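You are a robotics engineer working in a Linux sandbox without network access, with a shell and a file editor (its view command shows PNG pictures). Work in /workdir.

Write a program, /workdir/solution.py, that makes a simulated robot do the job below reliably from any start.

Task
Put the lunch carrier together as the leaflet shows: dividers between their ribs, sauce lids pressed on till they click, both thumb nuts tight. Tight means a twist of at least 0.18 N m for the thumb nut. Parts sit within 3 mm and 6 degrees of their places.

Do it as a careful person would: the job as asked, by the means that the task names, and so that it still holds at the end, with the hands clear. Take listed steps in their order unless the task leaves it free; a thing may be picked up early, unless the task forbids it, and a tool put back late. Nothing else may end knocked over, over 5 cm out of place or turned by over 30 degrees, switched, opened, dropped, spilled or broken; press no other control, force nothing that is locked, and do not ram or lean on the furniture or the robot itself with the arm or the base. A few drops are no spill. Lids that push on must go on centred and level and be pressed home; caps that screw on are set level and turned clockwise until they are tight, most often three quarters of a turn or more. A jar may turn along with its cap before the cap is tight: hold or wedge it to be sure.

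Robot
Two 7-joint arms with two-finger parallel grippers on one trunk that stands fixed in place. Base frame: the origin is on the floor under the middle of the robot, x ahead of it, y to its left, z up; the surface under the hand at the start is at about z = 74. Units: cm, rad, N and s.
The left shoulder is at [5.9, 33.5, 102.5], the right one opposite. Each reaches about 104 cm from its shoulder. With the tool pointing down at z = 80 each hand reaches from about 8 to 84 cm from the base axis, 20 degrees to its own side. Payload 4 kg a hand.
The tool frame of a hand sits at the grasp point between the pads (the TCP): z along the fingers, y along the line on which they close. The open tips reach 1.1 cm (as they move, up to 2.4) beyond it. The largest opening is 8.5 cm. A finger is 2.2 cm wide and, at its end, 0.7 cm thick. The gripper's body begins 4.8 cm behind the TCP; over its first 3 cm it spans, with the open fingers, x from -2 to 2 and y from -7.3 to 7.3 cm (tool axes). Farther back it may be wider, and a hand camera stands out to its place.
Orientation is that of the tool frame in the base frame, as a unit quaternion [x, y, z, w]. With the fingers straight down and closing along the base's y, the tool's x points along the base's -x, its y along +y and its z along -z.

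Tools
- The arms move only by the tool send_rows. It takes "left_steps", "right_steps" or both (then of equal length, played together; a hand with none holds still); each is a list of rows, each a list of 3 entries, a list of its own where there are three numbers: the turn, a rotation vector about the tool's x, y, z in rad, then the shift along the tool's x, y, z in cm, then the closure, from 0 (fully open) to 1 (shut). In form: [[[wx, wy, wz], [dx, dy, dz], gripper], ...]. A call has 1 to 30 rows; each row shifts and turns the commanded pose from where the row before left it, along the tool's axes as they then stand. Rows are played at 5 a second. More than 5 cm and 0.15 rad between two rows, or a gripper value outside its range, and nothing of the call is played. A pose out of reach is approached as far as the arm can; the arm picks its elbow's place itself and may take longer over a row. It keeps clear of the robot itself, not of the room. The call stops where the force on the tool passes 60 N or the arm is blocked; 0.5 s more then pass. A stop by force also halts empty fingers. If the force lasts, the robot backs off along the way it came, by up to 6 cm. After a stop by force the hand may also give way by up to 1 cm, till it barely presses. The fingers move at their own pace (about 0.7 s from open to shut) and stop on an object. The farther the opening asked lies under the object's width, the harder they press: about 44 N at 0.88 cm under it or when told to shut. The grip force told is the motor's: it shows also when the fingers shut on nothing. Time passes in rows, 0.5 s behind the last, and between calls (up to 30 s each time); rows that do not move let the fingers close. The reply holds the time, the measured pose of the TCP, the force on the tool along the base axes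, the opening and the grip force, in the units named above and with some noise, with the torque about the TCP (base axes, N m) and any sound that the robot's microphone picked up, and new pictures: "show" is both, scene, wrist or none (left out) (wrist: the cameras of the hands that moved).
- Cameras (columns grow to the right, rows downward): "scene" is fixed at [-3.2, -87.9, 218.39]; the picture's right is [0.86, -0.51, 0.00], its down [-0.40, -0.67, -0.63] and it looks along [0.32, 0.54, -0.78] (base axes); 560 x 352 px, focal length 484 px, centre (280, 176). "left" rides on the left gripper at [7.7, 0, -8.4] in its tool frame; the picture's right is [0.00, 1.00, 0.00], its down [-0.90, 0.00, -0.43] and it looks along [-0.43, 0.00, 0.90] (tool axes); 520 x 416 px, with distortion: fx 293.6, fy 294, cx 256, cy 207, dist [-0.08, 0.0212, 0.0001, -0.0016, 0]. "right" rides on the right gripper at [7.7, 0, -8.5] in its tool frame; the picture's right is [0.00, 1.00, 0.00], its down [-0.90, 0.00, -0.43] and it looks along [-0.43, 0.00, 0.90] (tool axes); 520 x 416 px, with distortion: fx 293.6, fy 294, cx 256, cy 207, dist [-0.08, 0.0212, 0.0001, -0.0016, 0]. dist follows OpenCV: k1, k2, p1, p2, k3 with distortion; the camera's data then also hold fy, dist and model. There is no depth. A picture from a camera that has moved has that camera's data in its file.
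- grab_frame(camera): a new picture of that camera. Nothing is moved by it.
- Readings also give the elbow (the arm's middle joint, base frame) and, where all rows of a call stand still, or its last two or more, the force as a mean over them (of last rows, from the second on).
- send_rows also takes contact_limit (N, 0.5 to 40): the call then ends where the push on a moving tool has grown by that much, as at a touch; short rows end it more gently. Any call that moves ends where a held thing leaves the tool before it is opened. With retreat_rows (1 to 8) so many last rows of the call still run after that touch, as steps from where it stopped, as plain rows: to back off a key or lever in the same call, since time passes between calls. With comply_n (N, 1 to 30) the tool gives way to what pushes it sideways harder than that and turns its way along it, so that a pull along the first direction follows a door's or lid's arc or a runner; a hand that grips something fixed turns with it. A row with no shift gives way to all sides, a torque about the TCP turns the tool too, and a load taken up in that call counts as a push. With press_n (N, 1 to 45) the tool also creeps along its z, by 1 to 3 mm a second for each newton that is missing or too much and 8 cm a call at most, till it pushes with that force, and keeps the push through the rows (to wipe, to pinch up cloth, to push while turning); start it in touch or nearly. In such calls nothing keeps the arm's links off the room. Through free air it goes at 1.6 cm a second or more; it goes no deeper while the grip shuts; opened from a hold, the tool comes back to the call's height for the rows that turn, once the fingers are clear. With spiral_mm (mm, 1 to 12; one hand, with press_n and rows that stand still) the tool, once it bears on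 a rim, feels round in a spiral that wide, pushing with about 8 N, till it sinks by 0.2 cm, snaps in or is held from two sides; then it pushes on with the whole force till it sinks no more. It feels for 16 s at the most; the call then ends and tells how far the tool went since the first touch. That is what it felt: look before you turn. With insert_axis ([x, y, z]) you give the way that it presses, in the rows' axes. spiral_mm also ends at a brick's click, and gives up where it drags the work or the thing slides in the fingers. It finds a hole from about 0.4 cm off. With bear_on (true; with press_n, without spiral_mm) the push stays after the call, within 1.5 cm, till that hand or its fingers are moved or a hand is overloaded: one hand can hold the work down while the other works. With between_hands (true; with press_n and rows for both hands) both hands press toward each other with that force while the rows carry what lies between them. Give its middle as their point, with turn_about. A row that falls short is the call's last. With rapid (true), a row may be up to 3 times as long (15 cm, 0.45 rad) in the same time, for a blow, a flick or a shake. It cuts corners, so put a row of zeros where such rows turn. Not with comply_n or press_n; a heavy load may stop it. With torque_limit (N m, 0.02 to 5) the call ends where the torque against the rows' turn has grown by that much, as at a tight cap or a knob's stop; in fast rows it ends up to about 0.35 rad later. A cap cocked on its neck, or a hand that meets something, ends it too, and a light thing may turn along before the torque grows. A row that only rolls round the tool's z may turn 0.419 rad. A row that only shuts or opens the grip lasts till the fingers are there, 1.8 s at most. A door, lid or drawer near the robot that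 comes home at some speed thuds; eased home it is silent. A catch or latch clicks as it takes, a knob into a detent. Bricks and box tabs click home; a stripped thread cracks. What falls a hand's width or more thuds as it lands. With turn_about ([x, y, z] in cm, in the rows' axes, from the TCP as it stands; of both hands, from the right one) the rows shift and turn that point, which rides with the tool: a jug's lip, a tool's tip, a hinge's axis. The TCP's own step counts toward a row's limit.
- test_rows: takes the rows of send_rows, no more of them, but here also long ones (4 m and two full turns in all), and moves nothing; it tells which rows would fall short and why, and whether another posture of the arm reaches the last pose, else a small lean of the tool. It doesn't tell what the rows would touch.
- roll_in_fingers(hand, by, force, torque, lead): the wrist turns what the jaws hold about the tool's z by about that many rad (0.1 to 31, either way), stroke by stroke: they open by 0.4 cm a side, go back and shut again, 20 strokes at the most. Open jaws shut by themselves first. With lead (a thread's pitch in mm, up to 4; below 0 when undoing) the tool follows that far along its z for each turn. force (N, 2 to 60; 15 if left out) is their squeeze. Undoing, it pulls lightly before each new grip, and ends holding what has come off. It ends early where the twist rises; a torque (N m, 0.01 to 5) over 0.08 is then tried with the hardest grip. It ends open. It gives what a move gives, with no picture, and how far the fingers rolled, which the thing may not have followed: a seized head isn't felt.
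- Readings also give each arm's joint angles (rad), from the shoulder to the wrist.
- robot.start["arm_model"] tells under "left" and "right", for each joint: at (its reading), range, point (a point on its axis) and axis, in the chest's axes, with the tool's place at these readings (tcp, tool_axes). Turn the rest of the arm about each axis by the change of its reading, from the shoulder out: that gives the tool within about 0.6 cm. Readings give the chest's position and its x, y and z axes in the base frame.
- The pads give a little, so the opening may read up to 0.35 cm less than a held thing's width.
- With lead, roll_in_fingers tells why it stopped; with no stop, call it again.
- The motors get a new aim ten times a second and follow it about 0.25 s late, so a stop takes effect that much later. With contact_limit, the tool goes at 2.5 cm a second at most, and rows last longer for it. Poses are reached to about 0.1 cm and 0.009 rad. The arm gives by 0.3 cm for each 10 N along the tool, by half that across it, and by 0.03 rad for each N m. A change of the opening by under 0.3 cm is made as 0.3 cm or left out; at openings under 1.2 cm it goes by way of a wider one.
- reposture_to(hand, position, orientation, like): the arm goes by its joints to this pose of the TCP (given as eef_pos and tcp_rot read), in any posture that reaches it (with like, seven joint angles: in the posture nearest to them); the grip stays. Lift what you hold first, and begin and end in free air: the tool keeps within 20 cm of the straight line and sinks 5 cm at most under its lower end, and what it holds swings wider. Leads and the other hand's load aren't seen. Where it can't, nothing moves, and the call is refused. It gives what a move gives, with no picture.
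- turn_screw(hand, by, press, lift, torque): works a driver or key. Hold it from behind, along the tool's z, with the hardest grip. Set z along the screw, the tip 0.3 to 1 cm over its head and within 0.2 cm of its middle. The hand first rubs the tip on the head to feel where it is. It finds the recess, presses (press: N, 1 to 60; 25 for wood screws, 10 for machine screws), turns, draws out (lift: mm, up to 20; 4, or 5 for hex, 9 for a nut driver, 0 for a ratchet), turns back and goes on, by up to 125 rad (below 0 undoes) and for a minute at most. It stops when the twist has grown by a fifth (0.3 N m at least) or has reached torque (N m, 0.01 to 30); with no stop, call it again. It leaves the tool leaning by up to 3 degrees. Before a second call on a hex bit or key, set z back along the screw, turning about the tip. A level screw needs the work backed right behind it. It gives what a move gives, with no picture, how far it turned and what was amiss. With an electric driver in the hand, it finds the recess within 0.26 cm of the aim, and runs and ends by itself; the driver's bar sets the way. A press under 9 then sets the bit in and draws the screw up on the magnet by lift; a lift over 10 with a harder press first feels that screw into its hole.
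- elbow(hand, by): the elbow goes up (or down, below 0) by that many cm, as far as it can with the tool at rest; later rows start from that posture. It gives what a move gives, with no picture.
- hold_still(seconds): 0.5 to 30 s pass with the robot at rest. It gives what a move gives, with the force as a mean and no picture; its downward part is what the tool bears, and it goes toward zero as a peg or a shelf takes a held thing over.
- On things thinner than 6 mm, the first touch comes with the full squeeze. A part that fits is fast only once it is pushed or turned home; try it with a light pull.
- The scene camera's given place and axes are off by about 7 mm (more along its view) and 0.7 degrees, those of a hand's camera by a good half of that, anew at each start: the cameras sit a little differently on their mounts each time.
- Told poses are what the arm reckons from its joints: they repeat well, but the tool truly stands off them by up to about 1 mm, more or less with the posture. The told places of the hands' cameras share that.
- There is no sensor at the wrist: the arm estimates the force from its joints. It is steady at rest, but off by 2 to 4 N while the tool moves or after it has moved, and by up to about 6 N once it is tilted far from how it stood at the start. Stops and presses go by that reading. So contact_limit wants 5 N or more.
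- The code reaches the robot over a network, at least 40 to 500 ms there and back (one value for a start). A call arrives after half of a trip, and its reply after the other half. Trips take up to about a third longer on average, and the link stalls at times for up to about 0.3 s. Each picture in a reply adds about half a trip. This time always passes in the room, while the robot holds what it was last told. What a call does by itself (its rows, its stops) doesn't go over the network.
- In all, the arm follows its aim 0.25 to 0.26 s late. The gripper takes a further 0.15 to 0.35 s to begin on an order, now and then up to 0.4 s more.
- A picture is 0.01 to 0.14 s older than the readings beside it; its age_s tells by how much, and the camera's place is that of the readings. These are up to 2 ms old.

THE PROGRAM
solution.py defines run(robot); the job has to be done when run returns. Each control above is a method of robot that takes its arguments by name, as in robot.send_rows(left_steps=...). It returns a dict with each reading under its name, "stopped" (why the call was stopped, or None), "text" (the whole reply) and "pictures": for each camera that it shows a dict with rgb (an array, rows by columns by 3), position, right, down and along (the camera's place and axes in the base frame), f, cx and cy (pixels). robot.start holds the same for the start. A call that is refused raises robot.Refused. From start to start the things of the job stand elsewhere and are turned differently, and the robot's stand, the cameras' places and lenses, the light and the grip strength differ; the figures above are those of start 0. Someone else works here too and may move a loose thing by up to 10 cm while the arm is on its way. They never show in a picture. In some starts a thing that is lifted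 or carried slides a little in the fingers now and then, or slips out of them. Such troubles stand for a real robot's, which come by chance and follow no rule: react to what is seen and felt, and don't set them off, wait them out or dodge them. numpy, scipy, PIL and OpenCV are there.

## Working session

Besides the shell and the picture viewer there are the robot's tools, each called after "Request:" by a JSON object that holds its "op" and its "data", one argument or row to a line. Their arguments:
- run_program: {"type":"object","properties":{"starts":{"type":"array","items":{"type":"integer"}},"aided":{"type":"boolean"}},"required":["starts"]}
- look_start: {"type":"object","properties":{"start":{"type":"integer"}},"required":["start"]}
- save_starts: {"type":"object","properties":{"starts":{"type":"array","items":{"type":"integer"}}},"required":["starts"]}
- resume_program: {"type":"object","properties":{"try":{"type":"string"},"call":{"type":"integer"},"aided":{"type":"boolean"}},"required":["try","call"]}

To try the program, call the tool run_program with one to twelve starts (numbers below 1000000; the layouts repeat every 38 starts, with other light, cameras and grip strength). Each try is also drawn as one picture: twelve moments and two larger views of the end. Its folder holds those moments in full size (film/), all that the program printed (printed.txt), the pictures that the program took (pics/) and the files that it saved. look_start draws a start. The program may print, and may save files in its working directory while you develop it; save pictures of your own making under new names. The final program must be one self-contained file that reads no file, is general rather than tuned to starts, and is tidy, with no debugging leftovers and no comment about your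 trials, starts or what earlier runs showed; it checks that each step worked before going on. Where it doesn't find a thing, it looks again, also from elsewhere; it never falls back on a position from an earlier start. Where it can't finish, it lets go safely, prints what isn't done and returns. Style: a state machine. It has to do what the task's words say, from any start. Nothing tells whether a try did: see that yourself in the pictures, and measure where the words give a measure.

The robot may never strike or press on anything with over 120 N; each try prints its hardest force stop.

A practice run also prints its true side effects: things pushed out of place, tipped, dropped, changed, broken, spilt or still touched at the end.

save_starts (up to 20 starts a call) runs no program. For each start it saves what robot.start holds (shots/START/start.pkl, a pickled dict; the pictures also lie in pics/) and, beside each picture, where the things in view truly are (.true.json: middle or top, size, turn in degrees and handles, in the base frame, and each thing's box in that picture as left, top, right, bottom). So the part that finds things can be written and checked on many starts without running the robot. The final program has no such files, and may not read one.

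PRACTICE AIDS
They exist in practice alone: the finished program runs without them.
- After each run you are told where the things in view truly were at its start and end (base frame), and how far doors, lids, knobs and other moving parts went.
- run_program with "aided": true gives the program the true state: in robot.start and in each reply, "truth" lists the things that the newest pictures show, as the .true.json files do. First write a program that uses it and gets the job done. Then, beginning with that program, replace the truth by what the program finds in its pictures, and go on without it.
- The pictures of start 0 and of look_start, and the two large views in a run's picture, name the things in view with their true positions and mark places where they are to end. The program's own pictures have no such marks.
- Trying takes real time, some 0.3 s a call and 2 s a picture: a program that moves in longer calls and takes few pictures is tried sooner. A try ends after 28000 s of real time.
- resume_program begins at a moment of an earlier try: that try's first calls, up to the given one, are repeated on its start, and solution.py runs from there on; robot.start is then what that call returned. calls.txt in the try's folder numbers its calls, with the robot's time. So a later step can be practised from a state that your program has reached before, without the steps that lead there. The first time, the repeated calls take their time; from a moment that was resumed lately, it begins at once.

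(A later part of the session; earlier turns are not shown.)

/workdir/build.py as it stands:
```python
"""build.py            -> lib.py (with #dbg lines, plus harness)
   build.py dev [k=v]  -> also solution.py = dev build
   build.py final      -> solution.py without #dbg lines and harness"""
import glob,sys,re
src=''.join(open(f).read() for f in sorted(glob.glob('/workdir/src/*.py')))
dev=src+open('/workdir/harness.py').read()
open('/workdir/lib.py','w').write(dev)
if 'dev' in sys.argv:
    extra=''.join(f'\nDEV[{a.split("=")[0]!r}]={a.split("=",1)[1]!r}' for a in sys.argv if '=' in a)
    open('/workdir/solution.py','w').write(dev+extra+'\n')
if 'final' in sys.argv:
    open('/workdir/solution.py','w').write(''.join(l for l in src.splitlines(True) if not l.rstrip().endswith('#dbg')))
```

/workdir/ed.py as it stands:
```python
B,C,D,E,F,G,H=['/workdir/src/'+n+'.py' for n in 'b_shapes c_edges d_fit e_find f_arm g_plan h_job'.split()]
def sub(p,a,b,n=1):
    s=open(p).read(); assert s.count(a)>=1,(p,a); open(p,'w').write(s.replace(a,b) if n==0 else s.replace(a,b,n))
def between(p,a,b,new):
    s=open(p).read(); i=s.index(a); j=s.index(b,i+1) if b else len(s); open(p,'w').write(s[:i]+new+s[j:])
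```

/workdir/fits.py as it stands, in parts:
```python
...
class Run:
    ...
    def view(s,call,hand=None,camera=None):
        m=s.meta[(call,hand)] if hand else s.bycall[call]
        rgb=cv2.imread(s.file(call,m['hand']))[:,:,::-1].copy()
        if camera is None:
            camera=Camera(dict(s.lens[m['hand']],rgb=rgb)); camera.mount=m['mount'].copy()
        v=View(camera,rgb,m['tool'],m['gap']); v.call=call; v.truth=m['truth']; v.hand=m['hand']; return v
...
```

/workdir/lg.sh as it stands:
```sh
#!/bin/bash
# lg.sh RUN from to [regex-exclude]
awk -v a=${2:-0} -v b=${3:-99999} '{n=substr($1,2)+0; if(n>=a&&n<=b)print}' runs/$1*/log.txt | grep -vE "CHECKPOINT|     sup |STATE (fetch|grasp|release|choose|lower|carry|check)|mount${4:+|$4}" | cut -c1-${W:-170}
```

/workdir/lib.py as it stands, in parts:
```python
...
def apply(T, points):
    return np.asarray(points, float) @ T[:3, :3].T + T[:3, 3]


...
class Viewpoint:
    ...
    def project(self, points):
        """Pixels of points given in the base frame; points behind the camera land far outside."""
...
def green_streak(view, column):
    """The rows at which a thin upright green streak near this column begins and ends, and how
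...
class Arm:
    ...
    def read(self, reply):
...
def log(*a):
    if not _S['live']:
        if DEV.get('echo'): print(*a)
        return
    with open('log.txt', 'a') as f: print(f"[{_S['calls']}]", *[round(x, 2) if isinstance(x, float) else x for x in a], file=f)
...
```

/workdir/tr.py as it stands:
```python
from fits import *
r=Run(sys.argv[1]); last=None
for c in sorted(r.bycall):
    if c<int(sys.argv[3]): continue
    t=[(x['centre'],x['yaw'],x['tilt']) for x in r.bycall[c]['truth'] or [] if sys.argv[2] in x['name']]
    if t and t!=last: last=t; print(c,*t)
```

View /workdir/v/m.png

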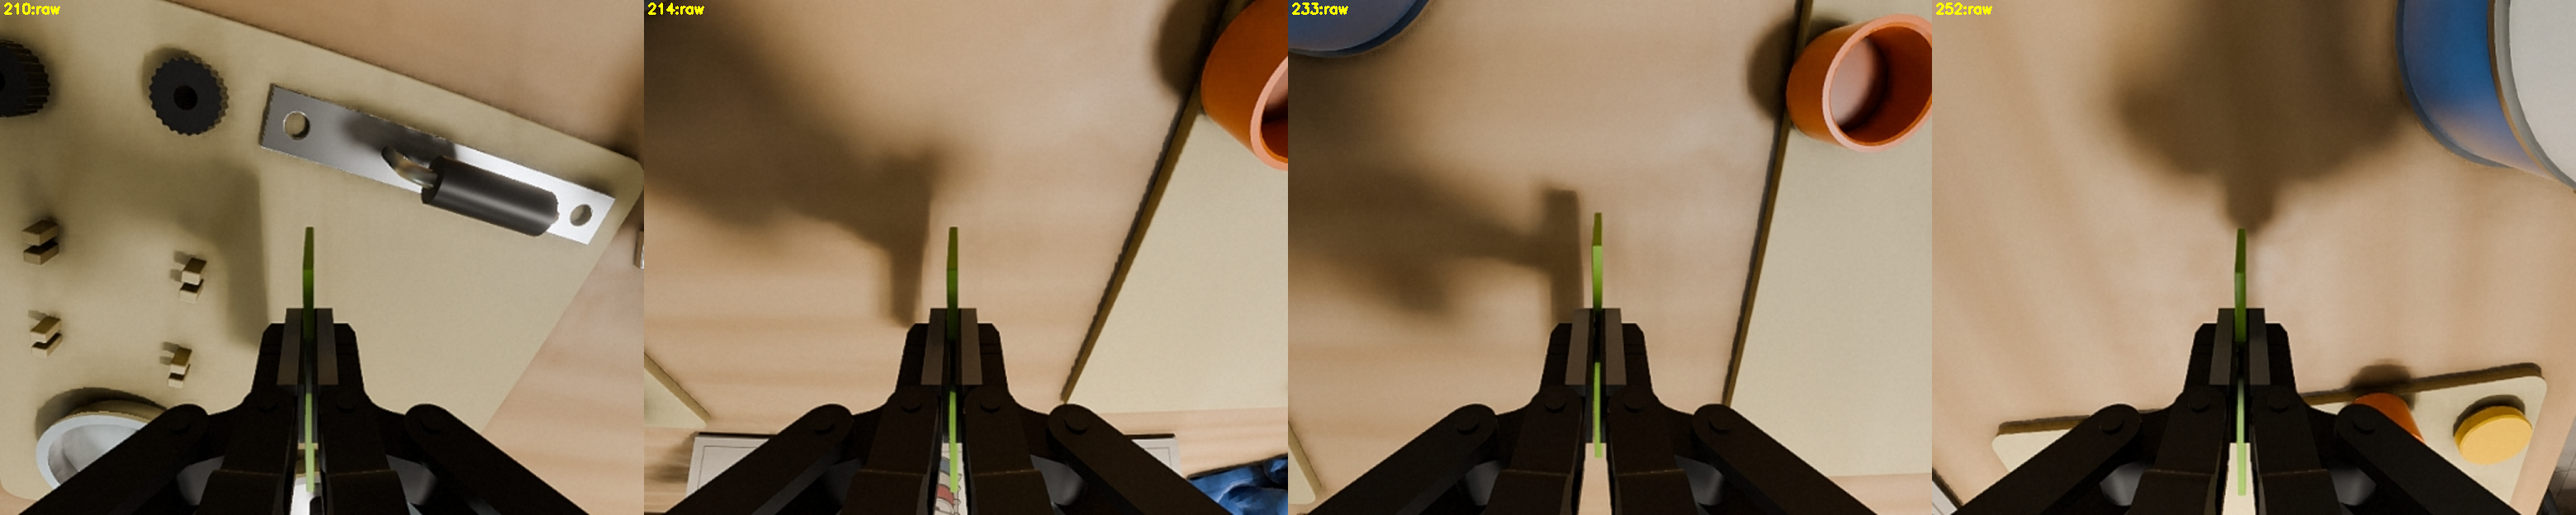

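```bash
cd /workdir && cat src/d_fit.py | sed -n 1,107p; grep -h "ends" runs/02[689]_start*/log.txt | sed -E 's/[][]/ /g' | awk '{a=$3<0?-$3:$3; b=$4<0?-$4:$4; if (($5=="True" && (a>3.5||b>3.5)) || ($5=="False" && b>5.5)) print}' | wc -l;  grep -H "ends" runs/02[689]_start*/log.txt | sed -E 's/[][]/ /g; s/runs\///; s/\/log.txt://' | awk '{a=$4<0?-$4:$4; b=$5<0?-$5:$5; if (($6=="True" && (a>3.5||b>3.5)) || ($6=="False" && b>5.5)) print $1,$2,$4,$5,$6}'
```

```text
# ---------------------------------------------------------------- fitting shapes to pictures

PIXEL_NOISE = 1.5
FOUND, CLEAR, SEEN, FAINT = 0.42, 0.38, 0.3, 0.19


def traces(views, shape, T, others=(), groups=None):
    found = (Trace(view, shape, T, others, groups) for view in views)
    return [trace for trace in found if len(trace) >= 4]


def grid(reach, step):
    """All shifts within the given reach along x, y and z."""
    axes = [step * np.arange(-round(r / step), round(r / step) + 1) for r in reach]
    return np.stack(np.meshgrid(*axes), -1).reshape(-1, 3)


def search(views, shape, starts, shifts, blur, others=(), groups=None):
    """The pose whose edges agree best with the views, among all shifts of the starting poses."""
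    best, best_score = starts[0], -np.inf
    for T in starts:
        seen = traces(views, shape, T, others, groups)
        if seen:
            score = sum(trace.votes(shifts, blur) for trace in seen) / (sum(map(len, seen)) + 20)
            if score.max() > best_score:
                best, best_score = moved(T, shifts[score.argmax()]), score.max()
    return best


class Fit:
    """A part's pose refined on the views' edges.

    The spread tells how far the pose may be from the prior: sideways, in height, tilt and yaw.
    The support is the share of the visible samples that then lie on an edge.
    """

    def __init__(self, views, shape, T, spread, others=(), groups=None, prior=None, widths=(3, 2, 1.5, 1, 1)):
        prior = T if prior is None else prior
        stiffness = np.array(spread, float)[[0, 0, 1, 2, 2, 3]] ** -2
        for width in np.repeat(widths, 2):
            error = np.hstack([prior[:3, 3] - T[:3, 3], rotvec(prior @ inv(T))])
            normal, pull = np.diag(stiffness), stiffness * error
            trust, names = [np.zeros(0)], [np.zeros(0, str)]
            for trace in traces(views, shape, T, others, groups):
                offset, weight = trace.match(width)
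                J = trace.motion(T[:3, 3]) / PIXEL_NOISE
                normal += J.T @ (J * weight[:, None])
                pull += J.T @ (weight * offset) / PIXEL_NOISE
                trust.append(weight)
                names.append(trace.group)
            step = np.linalg.solve(normal, pull)
            T = moved(T, step[:3], step[3:])
        self.T, self.trust, self.names = T, np.concatenate(trust), np.concatenate(names)
        self.doubt = np.sqrt(np.diag(np.linalg.inv(normal)))

    def support(self, *groups):
        trust = self.trust[np.isin(self.names, groups)] if groups else self.trust
        return float(trust.sum() / (len(trust) + 4))

    def lacks(self, group):
        """True if these edges should be in plain view, and are not there."""
        return (self.names == group).sum() > 15 and self.support(group) < 0.15


def slid(held, x, z, pitch):
    """A part's pose in the hand after a slide and a turn between the pads."""
    return level(x, 0, z + 1.5) @ pose(matrix=rot(Y * pitch)) @ level(z=-1.5) @ held


def find_held(view, kind, held, others):
    """A held part's pose in the hand, or None if the picture doesn't bear out any."""
    shape, spread = SHAPES[kind], (0.15, 0.1, 0.03, 0.03)
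    fit = Fit([view], shape, view.tool @ held, spread, others)
    axis = level(*held[:2, 3]) if kind == "pot" else level()
    rolls = np.arange(-24, 24.1, 1.5) if kind in ("pot", "frame") else [0]
    starts = [view.tool @ slid(axis @ level(yaw=roll * DEG) @ inv(axis) @ held, 0, 0, pitch * DEG)
              for pitch in (-8, -4, 0, 4, 8) for roll in rolls]
    shifts = grid((0.2 if kind in ("pot", "cup") else 1.2, 0.1, 1.4), 0.1) @ view.tool[:3, :3].T
    other = Fit([view], shape, search([view], shape, starts, shifts, 2.0, others), (0.3, 0.3, 0.05, 0.05), others)
    log("     sup", fit.support(), other.support(), len(fit.trust), len(other.trust))  #dbg
    if other.support() > max(fit.support() + 0.17, CLEAR):
        fit = other
    show([view], shape, fit.T, others)  #dbg
    if fit.support() > CLEAR:
        return inv(view.tool) @ fit.T
    return held if len(fit.trust) < 15 or fit.support() > FAINT else None


def green_streak(view, column):
    """The rows at which a thin upright green streak near this column begins and ends, and how
    sharply its colour changes at each row.  None if there is no such streak."""
    red, green, blue = cv2.blur(view.rgb[:, column - 20:column + 21].astype(np.float32), (3, 1)).T
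    greenness = (green - (red + blue) / 2) / (red + green + blue + 40)
    ridge = greenness[8:-8] - np.maximum(greenness[:-16], greenness[16:])
    middle = np.maximum(ridge[1:-1], 0).sum(1).argmax()
    rows = np.flatnonzero(cv2.erode(np.uint8(ridge[middle:middle + 3].max(0) > 0.06), np.ones((9, 1))))
    if len(rows) < 15:
        return None
    colour = view.lab[:, column - 12 + middle:column - 9 + middle].mean(1)
    change = np.linalg.norm(np.gradient(colour, axis=0), axis=1)
    near = np.clip(np.array([[rows[0] - 4], [rows[-1] + 4]]) + np.arange(-3, 4), 0, len(change) - 1)
    ends = np.average(near, axis=1, weights=change[near] ** 3 + 1e-9)
    return ends, change * np.isin(np.arange(len(change)), rows)


16
026_start46 128 4.13 -0.76 True
026_start56 93 6.14 -9.25 True
026_start56 95 9.37 6.49 True
026_start56 106 12.38 3.04 True
026_start56 108 -24.99 -30.06 False
026_start56 112 -23.99 -36.06 True
026_start56 147 -67.64 -3.43 True
026_start56 151 24.36 -1.43 True
026_start56 160 7.15 0.59 True
026_start56 188 28.88 1.29 True
028_start112 137 -2.87 -9.87 True
029_start111 210 -0.58 -40.43 True
029_start111 214 0.47 40.82 True
029_start111 233 -12.38 -29.22 True
029_start98 99 1.62 -13.12 False
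029_start98 103 -4.07 -13.17 True
```

```bash
cd /workdir && export OMP_NUM_THREADS=1; sed -n 1,40p fits.py; W=170 ./lg.sh 029_start98 92 116 "refit|last look"; python tr.py 029_start98 divider 90 | head -8
```

```text
from dbg import *
import sys,glob,os,json
def rd(f):
    out=[]
    with open(f,'rb') as h:
        while True:
            try: out.append(pickle.load(h))
            except EOFError: return out
class Run:
    def __init__(s,d):
        s.d=d=sorted(glob.glob(f'/workdir/runs/{d}*'),key=len)[0]; s.meta={}
        for m in rd(d+'/views.pk'): s.meta[(m['call'],m['hand'])]=m
        s.bycall={k[0]:m for k,m in s.meta.items()}
        s.fits=rd(d+'/fits.pk') if os.path.exists(d+'/fits.pk') else []
        s.files={}
        s.lens={h:json.load(open(f'/workdir/shots/0/pics/000_{h}.json')) for h in HANDS}
    def file(s,call,hand):
        if not s.files:
            fs=sorted((int(os.path.basename(f).split('_')[0]),f) for f in glob.glob(s.d+'/pics/*.png') if 'scene' not in f and not os.path.basename(f).startswith('000'))
            assert len(fs)>=len(s.meta),(len(fs),len(s.meta))
            s.files={k:f[1] for k,f in zip(s.meta,fs)}
        return s.files[(call,hand)]
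    def view(s,call,hand=None,camera=None):
        m=s.meta[(call,hand)] if hand else s.bycall[call]
        rgb=cv2.imread(s.file(call,m['hand']))[:,:,::-1].copy()
        if camera is None:
            camera=Camera(dict(s.lens[m['hand']],rgb=rgb)); camera.mount=m['mount'].copy()
        v=View(camera,rgb,m['tool'],m['gap']); v.call=call; v.truth=m['truth']; v.hand=m['hand']; return v
    def unpack(s,f):
        vs=[]
        for c,load in f['views']:
            v=s.view(c); v.load=[(SHAPES[k],P) for k,P in load]; vs.append(v)
        return vs,SHAPES[f['kind']],f['T'],[(SHAPES[k],P) for k,P in f['others']]
if __name__=='__main__':
    r=Run(sys.argv[1]); ims=[];lab=[]; crop=int(os.environ.get('CROP',0))
    for a in sys.argv[2:]:
        call,_,kind=a.partition(':'); fs=[f for f in r.fits if f['call']==int(call) and kind in f['kind']]
        if not fs or kind=='raw':
            im=cv2.resize(r.view(int(call)).rgb[:,:,::-1],None,fx=1.5,fy=1.5,interpolation=cv2.INTER_CUBIC); ims.append(im); lab.append(a); continue
        for f in fs:
[92]   at grasp [ 0.03 -0.02 -0.07] gap 0.28 24.4
[94]      ends [-2.   -0.53] True
[94]   held divider [0. 0. 0.] [0. 0. 0.] 0.28
[96]      ends [-1.41 -0.34] True
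[96]   held divider [0. 0. 0.] [0. 0. 0.] 0.28
[99]      ends [  1.62 -13.12] False
[99] SETBACK it has moved in the fingers
[99] STATE recover divider 245.2
[103]      ends [ -4.07 -13.17] True
[103]   held divider [0.19 0.   0.38] [0. 4. 0.] 0.28
[106]      ends [ 5.97 -0.04] False
[106]   held divider [0. 0. 0.] [0. 0. 0.] 0.28
[109]   settled [0.1  0.13 1.91] [0.26 0.01 0.  ] [ 0.2  0.6 -1.5]
[111]   seated [-0.05 -0.1  -0.01] [2.8 0.1 2.3]
90 ([61.2, -31.1, 76.5], -94.0, 0) ([55.7, -30.8, 76.5], -94.0, 0)
94 ([61.2, -31.1, 76.5], -94.0, 0) ([55.7, -30.8, 80.1], -94.0, 0)
96 ([61.2, -31.1, 76.5], -94.0, 0) ([54.2, 3.2, 97.3], -45.0, 5)
99 ([61.2, -31.1, 76.5], -94.0, 0) ([54.1, 3.2, 80.0], -45.0, 7)
103 ([61.2, -31.1, 76.5], -94.0, 0) ([54.2, 3.2, 97.0], -46.0, 6)
106 ([61.2, -31.1, 76.5], -94.0, 0) ([54.1, 3.2, 80.4], -45.0, 5)
115 ([61.2, -31.1, 76.5], -94.0, 0) ([53.6, 3.2, 76.6], -46.0, 0)
186 ([61.2, -31.1, 80.0], -94.0, 0) ([53.6, 3.2, 76.6], -46.0, 0)
```

```bash
cd /workdir && export OMP_NUM_THREADS=1; python build.py >/dev/null; cat > t39.py <<'E'
from fits import *
r=Run('029_start111')
for call in (210,214,252):
    v=r.view(call); column=250
    red, green, blue = cv2.blur(v.rgb[:, column - 20:column + 21].astype(np.float32), (3, 1)).T
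    greenness = (green - (red + blue) / 2) / (red + green + blue + 40)
    ridge = greenness[8:-8] - np.maximum(greenness[:-16], greenness[16:])
    middle = np.maximum(ridge[1:-1], 0).sum(1).argmax()
    print(call,middle,(ridge[middle:middle+3].max(0)[340:410:2]*100).round().astype(int), green_streak(v,column)[0])
    print('   ',(greenness[8+middle+1][340:410:2]*100).round().astype(int))
E
python t39.py
```

```text
210 10 [10  9  9  8  8  8  9  8  7  7  7  7  5  6  4  4  4  3  3  3  3  3  4  6  6  6  6  6  5  0 -1  0  0  0 -1] [182.945 356.478]
    [10 10 10  9 10  9  9  9  8  9  9  9  8  8  8  8  8  8  7  7  7  7  7  7  6  6  6  6  5  1  0  0  0  0  0]
214 10 [16 17 16 15 16 15 13 14 14 15 15 15 15 15 15 15 14 14 14 14 14 14 13 13 13 13 14 13 11  3 -1 -2 -2 -1  0] [182.917 397.312]
    [17 17 16 16 16 15 15 14 15 15 15 15 15 15 15 15 15 14 14 14 14 14 13 13 13 13 13 13 10  3 -3 -4 -3 -2 -1]
252 10 [9 8 8 9 9 8 8 8 9 9 8 9 9 9 9 9 9 9 9 9 9 9 9 9 9 9 9 9 9 9 4 0 0 0 0] [184.355 399.832]
    [ 9  9  9  9  9  9  9  9  9 10 10 10 10 10 10 10 10 10 10 10 10 10 10 10 10 10 10 10 10 10  4  1  1  1  1]
```

```bash
cd /workdir && export OMP_NUM_THREADS=1; cat > t39.py <<'E'
from fits import *
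import re
def streak2(view, column, weak):
    red, green, blue = cv2.blur(view.rgb[:, column - 20:column + 21].astype(np.float32), (3, 1)).T
    greenness = (green - (red + blue) / 2) / (red + green + blue + 40)
    ridge = greenness[8:-8] - np.maximum(greenness[:-16], greenness[16:])
    middle = np.maximum(ridge[1:-1], 0).sum(1).argmax()
    strength = cv2.erode(ridge[middle:middle + 3].max(0), np.ones((9, 1))).ravel()
    runs = np.cumsum(strength < weak)
    rows = np.flatnonzero((strength > weak) & np.isin(runs, runs[strength > 0.06]))
    if len(rows) < 15:
        return None
    colour = view.lab[:, column - 12 + middle:column - 9 + middle].mean(1)
    change = np.linalg.norm(np.gradient(colour, axis=0), axis=1)
    near = np.clip(np.array([[rows[0] - 4], [rows[-1] + 4]]) + np.arange(-3, 4), 0, len(change) - 1)
    ends = np.average(near, axis=1, weights=change[near] ** 3 + 1e-9)
    return ends
n=0
for d in sorted(glob.glob('runs/02[4689]_start*')):
    r=Run(d[5:]+'/')
    calls=[(int(m[1]),m[2]) for m in re.finditer(r'\[(\d+)\] +ends .*\] (\w+)',open(d+'/log.txt').read())]
    for call,whole in calls:
        try: v=r.view(call)
        except Exception as e: print(d,e); break
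        col=round(v.project(apply(v.tool,np.array([[0,0,1.0]])))[0,0]); n+=1
        a=green_streak(v,col); a=a and a[0]
        bs=[streak2(v,col,w) for w in (0.025,0.035)]
        if a is None or any(b is None for b in bs): print(d,call,a,bs); continue
        if max(np.abs(b-a).max() for b in bs)>1.0: print(d[5:],call,whole,a.round(1),[ (b-a).round(1) for b in bs])
print(n)
E
python t39.py
```

```text
Traceback (most recent call last):
  File "/workdir/t39.py", line 20, in <module>
    r=Run(d[5:]+'/')
  File "/workdir/fits.py", line 12, in __init__
    for m in rd(d+'/views.pk'): s.meta[(m['call'],m['hand'])]=m
             ~~^^^^^^^^^^^^^^^
  File "/workdir/fits.py", line 5, in rd
    with open(f,'rb') as h:
         ~~~~^^^^^^^^
FileNotFoundError: [Errno 2] No such file or directory: '/workdir/runs/024_start12/film/views.pk'
```

```bash
cd /workdir && export OMP_NUM_THREADS=1; sed -i "s#Run(d\[5:\]+'/')#Run(d[5:])#" t39.py; python t39.py
```

```text
028_start106 217 False [308.4 391.7] [array([-1.7,  0. ]), array([-1.7,  0. ])]
028_start108 187 False [303.  379.6] [array([-1.7,  0. ]), array([-1.7,  0. ])]
028_start109 194 False [301.7 383.8] [array([-3.3,  0. ]), array([0., 0.])]
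028_start112 218 False [228.2 380.9] [array([-21.3,   0.1]), array([-19.5,   0. ])]
028_start113 96 False [180.4 385.4] [array([-1.,  0.]), array([-0.9,  0. ])]
028_start78 250 True [182.9 388.1] [array([-1.1,  0. ]), array([0., 0.])]
028_start90 171 False [304.2 391.8] [array([-1.1,  0.1]), array([-1.1,  0. ])]
029_start102 212 False [312.  390.7] [array([-1.4,  0. ]), array([-1.4,  0. ])]
029_start110 202 False [301.7 387.1] [array([-3.4,  0. ]), array([-3.4,  0. ])]
029_start111 210 True [182.9 356.5] [array([-0. , 40.4]), array([-0. , 16.2])]
029_start81 202 False [308.2 386.8] [array([-2.4,  0. ]), array([-2.3,  0. ])]
029_start82 218 False [311.3 393.2] [array([-2.9,  0.1]), array([-1.5,  0. ])]
029_start84 200 False [292.1 373.7] [array([-1.5,  0. ]), array([-0.8,  0. ])]
029_start85 197 False [222.4 385.6] [array([-9.3,  0. ]), array([-6.7,  0. ])]
029_start87 205 False [295.  371.7] [array([-2.8,  0. ]), array([-2.8,  0. ])]
029_start91 179 False [300.7 379.8] [array([-1.3,  0. ]), array([-1.3,  0. ])]
029_start98 190 False [308.4 391.3] [array([-3.4,  0. ]), array([-3.4,  0. ])]
151
```

```bash
cd /workdir && export OMP_NUM_THREADS=1; python - <<'E'
from ed import *
sub(D,"""    rows = np.flatnonzero(cv2.erode(np.uint8(ridge[middle:middle + 3].max(0) > 0.06), np.ones((9, 1))))
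""","""    strength = cv2.erode(ridge[middle:middle + 3].max(0), np.ones((9, 1))).ravel()
    stretches = np.cumsum(strength < 0.025)
    rows = np.flatnonzero((strength > 0.025) & np.isin(stretches, stretches[strength > 0.06]))
""")
E
W=170 ./lg.sh 029_start82 356 392 ; grep -E "^\[36[0-9]\].*sup " runs/029_start82/log.txt | cut -c1-100; python tr.py 029_start82 "sauce" 350 | head; W=170 ./lg.sh 029_start94 498 535 "refit"; python tr.py 029_start94 "nut" 490 | head -20
```

```text
[357]   refit yellow cap 49.95,36.10,74.78 yaw 1.1 tilt 10.0 moved [ 0.02 -0.02 -0.04] sup 0.41 160 [0.03 0.03 0.07]
[359]   last look [ 0.   -0.02  0.03] 0.25 80
[361]   at grasp [0.03 0.02 0.05] gap 4.19 19.9
[363] SETBACK it has moved in the fingers
[363] STATE recover yellow cap 691.8
[368]   held yellow cap [-0.17 -0.03  0.07] [ 2.26 -8.51  0.17] 4.19
[368]   refit red pot 50.18,15.04,85.96 yaw 135.6 tilt 0.1 moved [-0.01  0.04  0.03] sup 0.57 192 [0.02 0.03 0.03]
[368]   refit yellow cup 51.95,13.31,86.48 yaw 135.6 tilt 0.1 moved [-0.04 -0.09  0.09] sup 0.47 90 [0.03 0.04 0.1 ]
[370]   held yellow cap [0. 0. 0.] [0. 0. 0.] 4.19
[370]   refit red pot 50.17,15.03,85.97 yaw 135.6 tilt 0.1 moved [-0.   -0.01  0.01] sup 0.52 285 [0.02 0.02 0.02]
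[370]   refit yellow cup 51.94,13.29,86.53 yaw 135.6 tilt 0.1 moved [-0.01 -0.01  0.05] sup 0.43 123 [0.02 0.03 0.06]
[374]   settled [-0.03 -0.    0.95] [-0.14 -0.16  0.19] [ 0.3 -1.9 -0.8]
[376]   seated [ 0.02 -0.   -0.1 ] [ 0.1 -0.4  1.9]
[378] STATE press yellow cap 718.7
[386]   touch [ 0.08 -0.06 -0.06] [ 0.6 -1.  -0.1]
[387]   press 14 [ 0.13 -0.07 -0.13] [-2.5 -0.6 14.3] 
[388]    KEY heard snap
[388]   press 22 [ 0.09 -0.05 -0.23] [-4.2  0.5 21.9] snap
[389]   short [-0.04 -0.03 -1.27] time_s: 732.5
[363]      sup 0.18 0.29 72 74
[368]      sup 0.33 0.6 72 74
[368]   refit red pot 50.18,15.04,85.96 yaw 135.6 tilt 0.1 moved [-0.01  0.04  0.03] sup 0.57 192 [0
[368]   refit yellow cup 51.95,13.31,86.48 yaw 135.6 tilt 0.1 moved [-0.04 -0.09  0.09] sup 0.47 90 
350 ([51.9, 13.3, 87.7], -69.0, 0) ([48.4, 16.7, 87.7], 12.0, 0) ([50.1, 36.1, 75.4], -179.0, 0) ([49.9, 43.3, 75.4], -179.0, 0)
363 ([51.9, 13.3, 87.7], -69.0, 0) ([48.4, 16.7, 87.7], 12.0, 0) ([50.0, 36.2, 78.8], -179.0, 0) ([49.9, 43.3, 75.4], -179.0, 0)
368 ([51.9, 13.3, 87.7], -69.0, 0) ([48.4, 16.7, 87.7], 12.0, 0) ([42.1, 11.9, 96.1], -90.0, 10) ([49.9, 43.3, 75.4], -179.0, 0)
370 ([51.9, 13.3, 87.7], -69.0, 0) ([48.4, 16.7, 87.7], 12.0, 0) ([52.0, 13.2, 90.6], -89.0, 2) ([49.9, 43.3, 75.4], -179.0, 0)
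392 ([52.0, 13.2, 87.7], -69.0, 0) ([48.4, 16.7, 87.7], 12.0, 0) ([52.0, 13.2, 89.1], -89.0, 0) ([49.9, 43.3, 75.4], -179.0, 0)
405 ([52.0, 13.2, 87.7], -69.0, 0) ([48.4, 16.7, 87.7], 12.0, 0) ([52.0, 13.2, 89.1], -89.0, 0) ([49.9, 43.4, 79.0], -179.0, 1)
408 ([52.0, 13.2, 87.7], -69.0, 0) ([48.4, 16.7, 87.7], 12.0, 0) ([52.0, 13.2, 89.1], -89.0, 0) ([38.7, 15.1, 96.2], -88.0, 0)
410 ([52.0, 13.2, 87.7], -69.0, 0) ([48.4, 16.7, 87.7], 12.0, 0) ([52.0, 13.2, 89.1], -89.0, 0) ([48.5, 16.7, 90.6], -88.0, 1)
428 ([52.0, 13.2, 87.7], -69.0, 0) ([48.3, 16.7, 87.7], 12.0, 0) ([52.0, 13.2, 89.1], -89.0, 0) ([48.4, 16.7, 89.2], -88.0, 0)
525 ([52.1, 13.2, 87.7], -69.0, 0) ([48.4, 16.6, 87.7], 13.0, 0) ([52.1, 13.2, 89.1], -89.0, 0) ([48.4, 16.6, 89.2], -87.0, 0)
[499]   last look [ 0.03 -0.    0.04] 0.56 42
[501]   at grasp [ 0.02 -0.02  0.03] gap 2.6 30.0
[503]   held nut [-0.03 -0.01 -0.03] [ 0.03 -0.1  -0.  ] 2.6
[504]    STOP send_rows stopped in row 13 (right hand): the held thing left the tool; the commanded pose is now the measured one
[504]    KEY heard thud
[504] SETBACK it slipped out of the fingers
[504] STATE recover nut 1081.3
[506] STATE search nut 1084.4
[512]     candidates nut ['0.72 50.75,-11.92,74.71 yaw -0.0 tilt 0.0']
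[512]     candidates nut ['0.67 50.75,-11.73,74.79 yaw -2.9 tilt 9.8', '0.23 52.52,5.86,92.75 yaw -47.8 tilt 89.7', '0.20 42.17,-15.99,74.81 yaw -105.4 tilt 91.1']
[512]   located nut 50.75,-11.92,74.71 yaw -0.0 tilt 0.0 0.72
[512] ==  nut right 3.93 0.00,0.00,2.84 yaw -75.0 tilt 0.0 to 48.39,11.96,92.21 yaw 134.1 tilt 0.0
[518]   last look [ 0.04 -0.02  0.04] 0.62 42
[520]   at grasp [ 0.06 -0.   -0.02] gap 2.4 29.4
[522]   held nut [-0.08 -0.   -0.05] [ 0.   -0.13 -0.  ] 2.4
[524]   held nut [-0.   -0.    0.02] [0.03 0.1  0.  ] 2.4
[526]   held nut [0.08 0.   0.04] [-0.03  0.03  0.  ] 2.4
[531]   settled [ 0.01 -0.03  1.71] [ 0.03 -0.14 -0.21] [-0.1  0.6  1.9]
[531] STATE screw nut 1135.1
[533]   on rod 0.56 [ 1.4 -0.8  0.8]
490 ([51.3, -24.5, 75.6], -145.0, 0) ([57.6, 2.4, 93.1], 121.0, 0)
503 ([51.3, -24.5, 79.1], -145.0, 0) ([57.6, 2.4, 93.1], 121.0, 0)
508 ([50.8, -12.0, 75.6], -102.0, 0) ([57.6, 2.4, 93.1], 121.0, 0)
522 ([50.9, -12.0, 79.1], -99.0, 1) ([57.6, 2.4, 93.1], 121.0, 0)
524 ([46.7, 2.1, 99.2], -70.0, 1) ([57.6, 2.4, 93.1], 121.0, 0)
526 ([48.4, 12.0, 95.3], -70.0, 1) ([57.6, 2.4, 93.1], 121.0, 0)
547 ([48.4, 12.0, 93.0], -54.0, 0) ([57.4, 2.4, 93.1], 120.0, 0)
```

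```bash
cd /workdir && cat src/e_find.py
```

```text
# ---------------------------------------------------------------- finding parts

class Stack:
    """The edges of several views, carried onto level planes in a box of space and averaged there.

    An edge that truly lies in one of the planes lands on the same spot from all views.
    """
    CELL, LAYER = 0.25, 0.4

    def __init__(self, views, low, high):
        self.low = np.array(low, float)
        size = np.ceil(np.subtract(high, low)[:2]).astype(int)
        heights = np.arange(low[2], high[2] + self.LAYER, self.LAYER)
        x, y = np.meshgrid(*(start + 0.375 + np.arange(count) for start, count in zip(low, size)), indexing="ij")
        self.field = np.zeros((len(heights), *(4 * size), 2), np.float32)
        for layer, z in zip(self.field, heights):
            points, count = np.stack([x, y, 0 * x + z], -1), 0.5
            for view in views:
                seen = view.shows(points.reshape(-1, 3)).reshape(x.shape)
                if seen.any():
                    pixel = view.project(points)
                    flow = [unit(view.project(points + 0.01 * axis) - pixel) for axis in (X, Y)]
                    seen, pixel, along_x, along_y = (cv2.resize(a.astype(np.float32), None, fx=4, fy=4)
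                                                     for a in (seen, pixel, *flow))
                    layer += self.carried(sample(view.field(1.5), pixel), along_x, along_y) * seen[..., None]
                    count = count + seen[..., None]
            layer /= count

    @staticmethod
    def carried(field, along_x, along_y):
        """Doubled edge normals of the picture as doubled normals in the plane."""
        power, angle = cv2.cartToPolar(field[..., 0], field[..., 1])
        cos, sin = np.cos(angle / 2), np.sin(angle / 2)
        x, y = (along[..., 0] * cos + along[..., 1] * sin for along in (along_x, along_y))
        return np.stack([x * x - y * y, 2 * x * y], -1) * (np.minimum(power, 1) / (x * x + y * y + 1e-6))[..., None]

    def peaks(self, shape, turns, floors, count):
        """The likeliest poses of a shape that has one of the turns and rests on one of the floors."""
        margin, (layers, rows, columns, _) = 40, self.field.shape
        padded = np.pad(np.moveaxis(self.field, 3, 0), ((0, 0), (0, 0), (margin, margin), (margin, margin)))
        best, choice, poses = np.full((rows, columns), -1, np.float32), np.zeros((rows, columns), int), []
        for turn in turns:
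            point, _, visible = outline(shape, turn.T @ UP * 200)
            point, tangent = point @ turn.T, shape.tangent @ turn.T
            usable = np.flatnonzero(visible & (np.abs(tangent[:, 2]) < 0.75) & (np.linalg.norm(point, axis=1) < 9.5))
            usable = usable[::len(usable) // 70 + 1]
            normals = -doubled(unit(tangent[usable, :2])).astype(np.float32)
            for floor in floors:
                T = pose(UP * (floor - shape.lowest(turn)), turn)
                cells = np.rint((point[usable] + UP * (T[2, 3] - self.low[2])) / (self.CELL, self.CELL, self.LAYER))
                score = np.zeros((rows, columns), np.float32)
                for (i, j, k), (a, b) in zip(cells.astype(int) + (margin, margin, 0), normals):
                    window = padded[:, min(max(k, 0), layers - 1), i:i + rows, j:j + columns]
                    score += a * window[0] + b * window[1]
                score /= len(usable) + 4
                choice[score > best] = len(poses)
                best = np.maximum(best, score)
                poses.append(T)
        tops = np.argwhere(best == cv2.dilate(best, np.ones((11, 11), np.uint8)))
        tops = sorted(tops, key=lambda cell: -best[tuple(cell)])[:count]
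        self.scores = [best[tuple(cell)] for cell in tops]  #dbg
        return [moved(poses[choice[tuple(cell)]], (*(self.low[:2] + cell * self.CELL), 0)) for cell in tops]


def colour_of(views, shape, T, others=()):
    """The Lab colour of the skin where the views meet it most squarely, clear of reflections."""
    points, outward = apply(T, shape.skin), unit(shape.skin - shape.box.mean(0)) @ T[:3, :3].T
    colours, facing = [np.array([[50.0, 0.0, 0.0]])], [[-1.0]]
    for view in views:
        seen = view.shows(points, [(shape, T), *others])
        colours.append(sample(view.lab, view.project(points)[None])[0][seen])
        facing.append((unit(view.place[:3, 3] - points) * outward).sum(1)[seen])
    facing = np.hstack(facing)
    return np.median(np.vstack(colours)[facing >= np.percentile(facing, 70)], axis=0)


def hue(colour):
    return math.atan2(colour[2], colour[1]) / DEG


def colour_suits(kind, colour):
    chroma = math.hypot(*colour[1:])
    if kind == "divider":
        return chroma > 20 and 94 < hue(colour) < 160
    if kind in ("cup", "cap"):
        return chroma > 30 and 30 < hue(colour) < 98
    return kind != "nut" or (colour[0] < 40 and chroma < 14)


def polish(views, shape, T, others):
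    """A fit from a rough pose."""
    near = [view for view in views if view.shows(apply(T, shape.skin)).any()]
    starts = [moved(T, turn=UP * angle * DEG) for angle in (-3, 0, 3)]
    T = search(near, shape, starts, grid((0.4, 0.4, 0.6), 0.2), 1.5, others)
    widths = (4, 3, 2, 1.5, 1.2)
    fit = Fit(near, shape, T, (1, 1, 0.15, 0.1), others, widths=widths)
    if tilt_of(T) < 3 * DEG < tilt_of(fit.T):
        flat = Fit(near, shape, T, (1, 1, 0.005, 0.1), others, widths=widths)
        return flat if flat.support() > fit.support() - 0.03 else fit
    return fit


ROUND = ("lid", "cup", "cap", "nut")


def spins(kind, step):
    """The turns about its own axis that a part of this kind can be told apart by."""
    return [np.eye(3)] if kind in ROUND else [rot(UP * angle * DEG) for angle in np.arange(0, 180, step)]


def attitudes(kind):
    """All the ways a fallen part may lie."""
    if kind in ("divider", "bar"):
        return [spin @ rot(Y * pitch * DEG) @ rot(X * roll * DEG) for spin in spins(kind, 5)
                for pitch in (-20, -8, 0, 8, 20) for roll in (-90, -65, -35, 0, 35, 65, 90)]
    leans = [(lean * DEG, math.ceil(1 + 24 * math.sin(lean * DEG))) for lean in range(0, 181, 15)]
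    return [rot(heading(2 * math.pi * k / count) * lean) for lean, count in leans for k in range(count)]


# ---------------------------------------------------------------- what is known of the table

STOCK = dict(frame=1, pot=3, lid=3, bar=1, divider=2, cup=2, cap=2, nut=2)
TABLE, BOARD = 74.0, 0.8
SUSPICION = (-0.8, -0.5, 0.8, 0.9), (0.3, 0.12, 0.12, 0.0)
AREA = np.array([(36.0, -52.0, TABLE), (92.0, 78.0, TABLE + 7)])


class Part:
    def __init__(self, kind, T, tint=None):
        self.kind, self.shape, self.T, self.tint = kind, SHAPES[kind], T, tint
        self.colour, self.built, self.lost, self.fallen, self.pressed = None, False, False, False, False
        self.blocked = []  # poses of the tool at which the fingers could not get round it

    @property
    def middle(self):
        return apply(self.T, self.shape.box.mean(0))

    @property
    def bottom(self):
        return self.T[2, 3] + self.shape.lowest(self.T[:3, :3])

    def __str__(self):
        return f"{self.colour} {self.kind}" if self.colour else self.kind


class Scene:
    """The parts with their poses, and where the table is flat."""

    def __init__(self):
        self.parts, self.rough, self.hull, self.back = [], None, None, AREA[1, 0]

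    def of(self, kind):
        return [part for part in self.parts if part.kind == kind]

    def near(self, T, *without):
        return [(p.shape, p.T) for p in self.parts if p not in without and not p.lost and apart(p.T, T) < 22]

    def obstacles(self, *without):
        return Obstacles([(p.shape, p.T) for p in self.parts if p not in without], self.back)

    def candidates(self, views, poses, kind, count, *without):
        """New parts of this kind at some of the rough poses, with their support, the best first."""
        found, known = [], [p for p in self.parts if p not in without and not p.lost]
        for T in poses:
            part, others = Part(kind, T), self.near(T, *without)
            if len(found) < count and not any(self.same_place(part, other) for other in known) \
                    and colour_suits(kind, colour_of(views, part.shape, T, others)):
                if kind == "pot" and tilt_of(T) > 0:
                    starts = [T @ pose(matrix=spin) for spin in spins(kind, 4)]
                    T = search(views, part.shape, starts, grid((0.3, 0.3, 0.3), 0.3), 2.0, others, ["ear"])
                fit = polish(views, part.shape, T, others)
                found.append((fit.support(), Part(kind, fit.T, colour_of(views, part.shape, fit.T, others))))
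        found.sort(key=lambda entry: -entry[0])
        log("    candidates", kind, [f"{s:.2f} {desc(p.T)}" for s, p in found[:4]])  #dbg
        return [(support, part) for support, part in found if colour_suits(kind, part.tint)
                and not any(self.same_place(part, other) for other in known)]

    @staticmethod
    def same_place(part, other):
        if other.kind in ("pot", "frame") and part.kind in ("divider", "cup", "cap", "nut"):
            return False
        offset = part.middle - other.middle
        return math.hypot(*offset[:2]) < 1.6 and abs(offset[2]) < (1.2 if other.built else 3)

    def take_stock(self, views, kinds, least):
        """Finds the parts of these kinds anew, all over the table."""
        self.parts, stack = [], Stack(views, *AREA)
        for kind in kinds:
            poses = stack.peaks(SHAPES[kind], spins(kind, 4), (TABLE, TABLE + BOARD), 40)
            for support, part in self.candidates(views, poses, kind, STOCK[kind] + 2):
                if support > least and len(self.of(kind)) < STOCK[kind] \
                        and not any(self.same_place(part, other) for other in self.parts):
                    self.parts.append(part)
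        power = np.linalg.norm(stack.field[:3], axis=3).max(0)
        self.rough = (power > 0.38).astype(np.uint8)

    def missing(self):
        return [kind for kind, count in STOCK.items() if len(self.of(kind)) < count]

    def settle_stock(self):
        """Names the parts by their colours, and takes the ground among them for the work."""
        *pale, red = sorted(self.of("pot"), key=lambda part: part.tint[1])
        blue, white = sorted(pale, key=lambda part: part.tint[0] + part.tint[2])
        blue.colour, white.colour, red.colour = "blue", "white", "red"
        for kind in ("cup", "cap"):
            orange, yellow = sorted(self.of(kind), key=lambda part: hue(part.tint))
            orange.colour, yellow.colour = "orange", "yellow"
        self.hull = cv2.convexHull(np.float32([part.T[:2, 3] for part in self.parts]))
        self.back = max(apply(part.T, part.shape.balls)[:, 0].max() for part in self.parts) + 2
        for part in self.parts:
            if part.kind in ROUND or part.kind == "frame":
                own = cv2.convexHull(self.cells(apply(part.T, part.shape.balls))[::-1].T.astype(np.int32))
                cv2.fillConvexPoly(self.rough, own, 0)
                cv2.polylines(self.rough, [own], True, 0, round(2.0 / Stack.CELL))
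        _, labels, stats, _ = cv2.connectedComponentsWithStats(self.rough)
        self.rough[np.hypot(stats[:, 2], stats[:, 3])[labels] * Stack.CELL < 7] = 0

    @staticmethod
    def cells(points):
        return np.rint((points - AREA[0])[..., :2] / Stack.CELL).astype(int).T

    def flat_spots(self, shape, yaws):
        """Poses at which the shape would stand on flat ground, each with its room from any step."""
        room = cv2.distanceTransform(1 - self.rough, cv2.DIST_L2, 5) * Stack.CELL
        foot = shape.balls[shape.balls[:, 2] < 1.7]
        for x, y in itertools.product(*(np.arange(low + 9, high - 9) for low, high in AREA.T[:2])):
            centre = room[tuple(self.cells(np.array([x, y, 0])))]
            if centre > shape.box[1, 1] and cv2.pointPolygonTest(self.hull, (x, y), True) > -1:
                for T in (level(x, y, TABLE, yaw) for yaw in yaws):
                    if room[tuple(self.cells(apply(T, foot)))].min() > 0.5:
                        yield T, centre

    def refit(self, part, views, reach, spread, *without):
        """Fits a part near where it is thought to be, and moves it there if the pictures bear that out."""
        others = self.near(part.T, part, *without)
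        angles = [0] if part.kind in ROUND else np.arange(-3, 3.1, 1.5) * reach * DEG
        starts = [moved(part.T, turn=UP * angle) for angle in angles]
        T = search(views, part.shape, starts, grid((reach, reach, 0), reach / 8), 1.5, others)
        fit = Fit(views, part.shape, T, spread, others, prior=part.T)
        log("  refit", part, desc(fit.T), "moved", (fit.T - part.T)[:3, 3], "sup", fit.support(), len(fit.trust), fit.doubt[:3])  #dbg
        show(views, part.shape, fit.T, others)  #dbg
        if fit.support() > SEEN:
            part.T, part.lost = fit.T, False
        return fit

    def carry_along(self, before, after, *without):
        """Moves all that is built as one of its parts has moved on the table."""
        change = level(*after[:2, 3], 0, yaw_of(after)) @ inv(level(*before[:2, 3], 0, yaw_of(before)))
        for part in self.parts:
            if part.built and part not in without:
                part.T = change @ part.T

    def review(self, views, *without):
        """Notes which of the loose parts in view are no longer at their places, and looks for them."""
        gone = []
        for part in self.parts:
            if not (part.built or part in without):
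                others = self.near(part.T, part, *without)
                skin = apply(part.T, part.shape.skin)
                clear = [view for view in views if view.shows(skin, others).mean() > 0.85]
                if clear and Fit(clear, part.shape, part.T, (0.3, 0.3, 0.03, 0.03), others).support() < SEEN:
                    gone.append(part)
        for part in gone:
            log("  gone", part, desc(part.T))  #dbg
            part.lost = True
        for part in gone:
            self.locate(part, views, 14, False)

    def locate(self, part, views, reach, fallen):
        """Searches for a loose part round where it last was.  True if it is found."""
        low, high = part.T[:3, 3] - reach - 6, part.T[:3, 3] + reach + 6
        stack = Stack(views, (*low[:2], TABLE), (*high[:2], TABLE + (26 if fallen else 7)))
        poses = stack.peaks(part.shape, spins(part.kind, 4), (TABLE, TABLE + BOARD), 12)
        found = self.candidates(views, poses, part.kind, 3, part)
        if fallen:
            tiers = [p for p in self.parts if p.built and p.kind in ("pot", "lid")]
            top = max(tiers, key=lambda p: p.T[2, 3], default=None)
            floors = {TABLE, TABLE + BOARD, *(top.T[2, 3] + np.array([POT_FLOOR, top.shape.box[1, 2]]) if top else ())}
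            poses = stack.peaks(part.shape, attitudes(part.kind), sorted(floors), 12)
            found += self.candidates(views, poses, part.kind, 5, part)
        # A part that lies on its side or upside down has to be borne out better than one that stands.
        for support, new in sorted(found, key=lambda entry: np.interp(entry[1].T[2, 2], *SUSPICION) - entry[0]):
            alike = min(self.of(part.kind), key=lambda p: np.linalg.norm((p.tint - new.tint) * (0.3, 1, 1)))
            if support > FOUND and (alike is part or not part.colour):
                part.T, part.lost = new.T, False
                log("  located", part, desc(part.T), support)  #dbg
                show(views, part.shape, part.T, self.near(part.T, part))  #dbg
                return True
        return False

    def locate_carrier(self, views, *without):
        """Searches for the carrier by its topmost large part, then for its rods.  True if it is found."""
        frame = self.of("frame")[0]
        top = max((p for p in self.parts if p.built and p.shape.box[1, 0] > 5), key=lambda p: p.T[2, 3])
        stack = Stack(views, top.T[:3, 3] - (20, 20, 0), top.T[:3, 3] + (20, 20, 6))
        fits = [polish(views, top.shape, T, []) for T in stack.peaks(top.shape, spins(top.kind, 4), [top.T[2, 3]], 3)]
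        fits = [fit for fit in fits if fit.support() > CLEAR and abs(fit.T[2, 3] - top.T[2, 3]) < 0.4]
        if not fits:
            return False
        found = max(fits, key=Fit.support).T
        turn = 0.0 if top.kind in ROUND else wrap(yaw_of(found) - yaw_of(top.T), math.pi)
        self.carry_along(top.T, level(*found[:3, 3], yaw_of(top.T) + turn))
        if top.kind != "bar":
            starts = [moved(frame.T, turn=UP * angle * DEG) for angle in np.arange(-90, 90, 1.5)]
            others = [(p.shape, p.T) for p in self.parts if p.built and p is not frame]
            self.carry_along(frame.T, search(views, frame.shape, starts, grid((0.2, 0.2, 0), 0.1), 1.5, others))
        log("  carrier", desc(frame.T))  #dbg
        return True
```

```bash
cd /workdir && W=170 ./lg.sh 029_start82 349 359; W=170 ./lg.sh 029_start102 55 112 "held|last look"
```

```text
[353]   refit orange cup 48.54,16.68,86.21 yaw -29.5 tilt 2.4 moved [ 0.06  0.   -0.1 ] sup 0.43 164 [0.04 0.04 0.05]
[353]   rel [-0.   -0.03 -0.02] tilt 2.43 yaw 0.0
[353] ==  yellow cap left 4.95 0.21,0.21,2.57 yaw 45.0 tilt 0.0 to 51.99,13.36,88.46 yaw 135.5 tilt 0.0
[355]   refit yellow cap 49.93,36.12,74.82 yaw 0.5 tilt 11.9 moved [0.06 0.02 0.25] sup 0.44 80 [0.05 0.05 0.16]
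[357]   refit yellow cap 49.95,36.10,74.78 yaw 1.1 tilt 10.0 moved [ 0.02 -0.02 -0.04] sup 0.41 160 [0.03 0.03 0.07]
[359]   last look [ 0.   -0.02  0.03] 0.25 80
[55]   refit blue pot 70.92,26.24,74.78 yaw -0.9 tilt 0.1 moved [-0.04  0.04 -0.01] sup 0.69 416 [0.02 0.03 0.02]
[55]   refit blue pot 70.92,26.24,74.78 yaw -0.9 tilt 0.0 moved [-0.  0. -0.] sup 0.69 416 [0.01 0.01 0.02]
[59]   at grasp [ 0.01 -0.02  0.1 ] gap 0.43 35.2
[60] SETBACK it slipped out of the fingers
[60] STATE recover blue pot 147.7
[62] STATE search blue pot 150.8
[68]     candidates pot ['0.70 70.93,26.08,74.75 yaw -1.2 tilt 0.7', '0.11 78.00,41.38,72.89 yaw -0.3 tilt 2.8', '0.10 55.95,38.69,74.61 yaw 86.9 tilt 1.4']
[68]     candidates pot ['0.70 70.93,26.08,74.75 yaw -1.2 tilt 0.7', '0.25 70.83,22.86,81.79 yaw -2.6 tilt 134.0', '0.22 78.04,39.43,79.45 yaw -14.1 tilt 102.9', '0.14 81
[68]   located blue pot 70.93,26.08,74.75 yaw -1.2 tilt 0.7 0.7
[68] ==  blue pot left 4.96 -0.00,-5.15,5.77 yaw 180.0 tilt 0.0 to 53.08,7.03,74.43 yaw -44.9 tilt 0.0
[70]   refit blue pot 70.95,26.08,74.77 yaw -1.2 tilt 0.9 moved [0.01 0.01 0.02] sup 0.71 208 [0.04 0.06 0.04]
[72]   refit blue pot 70.93,26.14,74.77 yaw -1.2 tilt 0.1 moved [-0.01  0.05  0.  ] sup 0.68 418 [0.02 0.03 0.02]
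[72]   refit blue pot 70.93,26.14,74.77 yaw -1.2 tilt 0.0 moved [-0.  0. -0.] sup 0.68 418 [0.01 0.01 0.02]
[81]   at grasp [-0.02 -0.01 -0.03] gap 0.43 35.1
[82] SETBACK it slipped out of the fingers
[82] STATE recover blue pot 191.5
[84] STATE search blue pot 194.7
[90]     candidates pot ['0.70 70.96,25.94,74.75 yaw -0.6 tilt 0.6', '0.11 55.45,38.51,74.21 yaw 85.0 tilt 1.1', '0.10 77.99,41.49,72.88 yaw -0.3 tilt 2.2']
[90]     candidates pot ['0.70 70.96,25.94,74.75 yaw -0.6 tilt 0.6', '0.23 60.51,25.28,79.73 yaw -2.1 tilt 93.7', '0.23 70.87,22.77,81.82 yaw -1.7 tilt 134.7', '0.14 81.2
[90]   located blue pot 70.96,25.94,74.75 yaw -0.6 tilt 0.6 0.7
[90] ==  blue pot left 4.97 -0.00,-5.15,5.77 yaw 180.0 tilt 0.0 to 53.08,7.03,74.43 yaw -44.9 tilt 0.0
[92]   refit blue pot 70.97,25.94,74.77 yaw -0.5 tilt 0.8 moved [0.01 0.   0.02] sup 0.73 209 [0.04 0.06 0.04]
[94]   refit blue pot 70.95,26.00,74.78 yaw -0.5 tilt 0.1 moved [-0.02  0.06  0.01] sup 0.69 418 [0.02 0.03 0.02]
[94]   refit blue pot 70.94,25.99,74.78 yaw -0.5 tilt 0.0 moved [-0. -0.  0.] sup 0.69 418 [0.01 0.01 0.02]
[98]   at grasp [ 0.   -0.   -0.02] gap 0.43 35.7
[102]   refit frame 53.07,7.01,73.97 yaw -44.9 tilt 0.0 moved [-0.01 -0.01 -0.01] sup 0.55 179 [0.03 0.03 0.07]
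[104]   refit frame 53.08,7.01,73.98 yaw -44.9 tilt 0.0 moved [0.01 0.   0.01] sup 0.62 270 [0.02 0.02 0.07]
[105]   settled [-0.    0.01 14.76] [-0.   -0.12 -0.03] [ 1.6 -0.1  1. ]
[108]   seated [ 0.01 -0.09  0.05] [ 1.4 -2.9  8.4]
```

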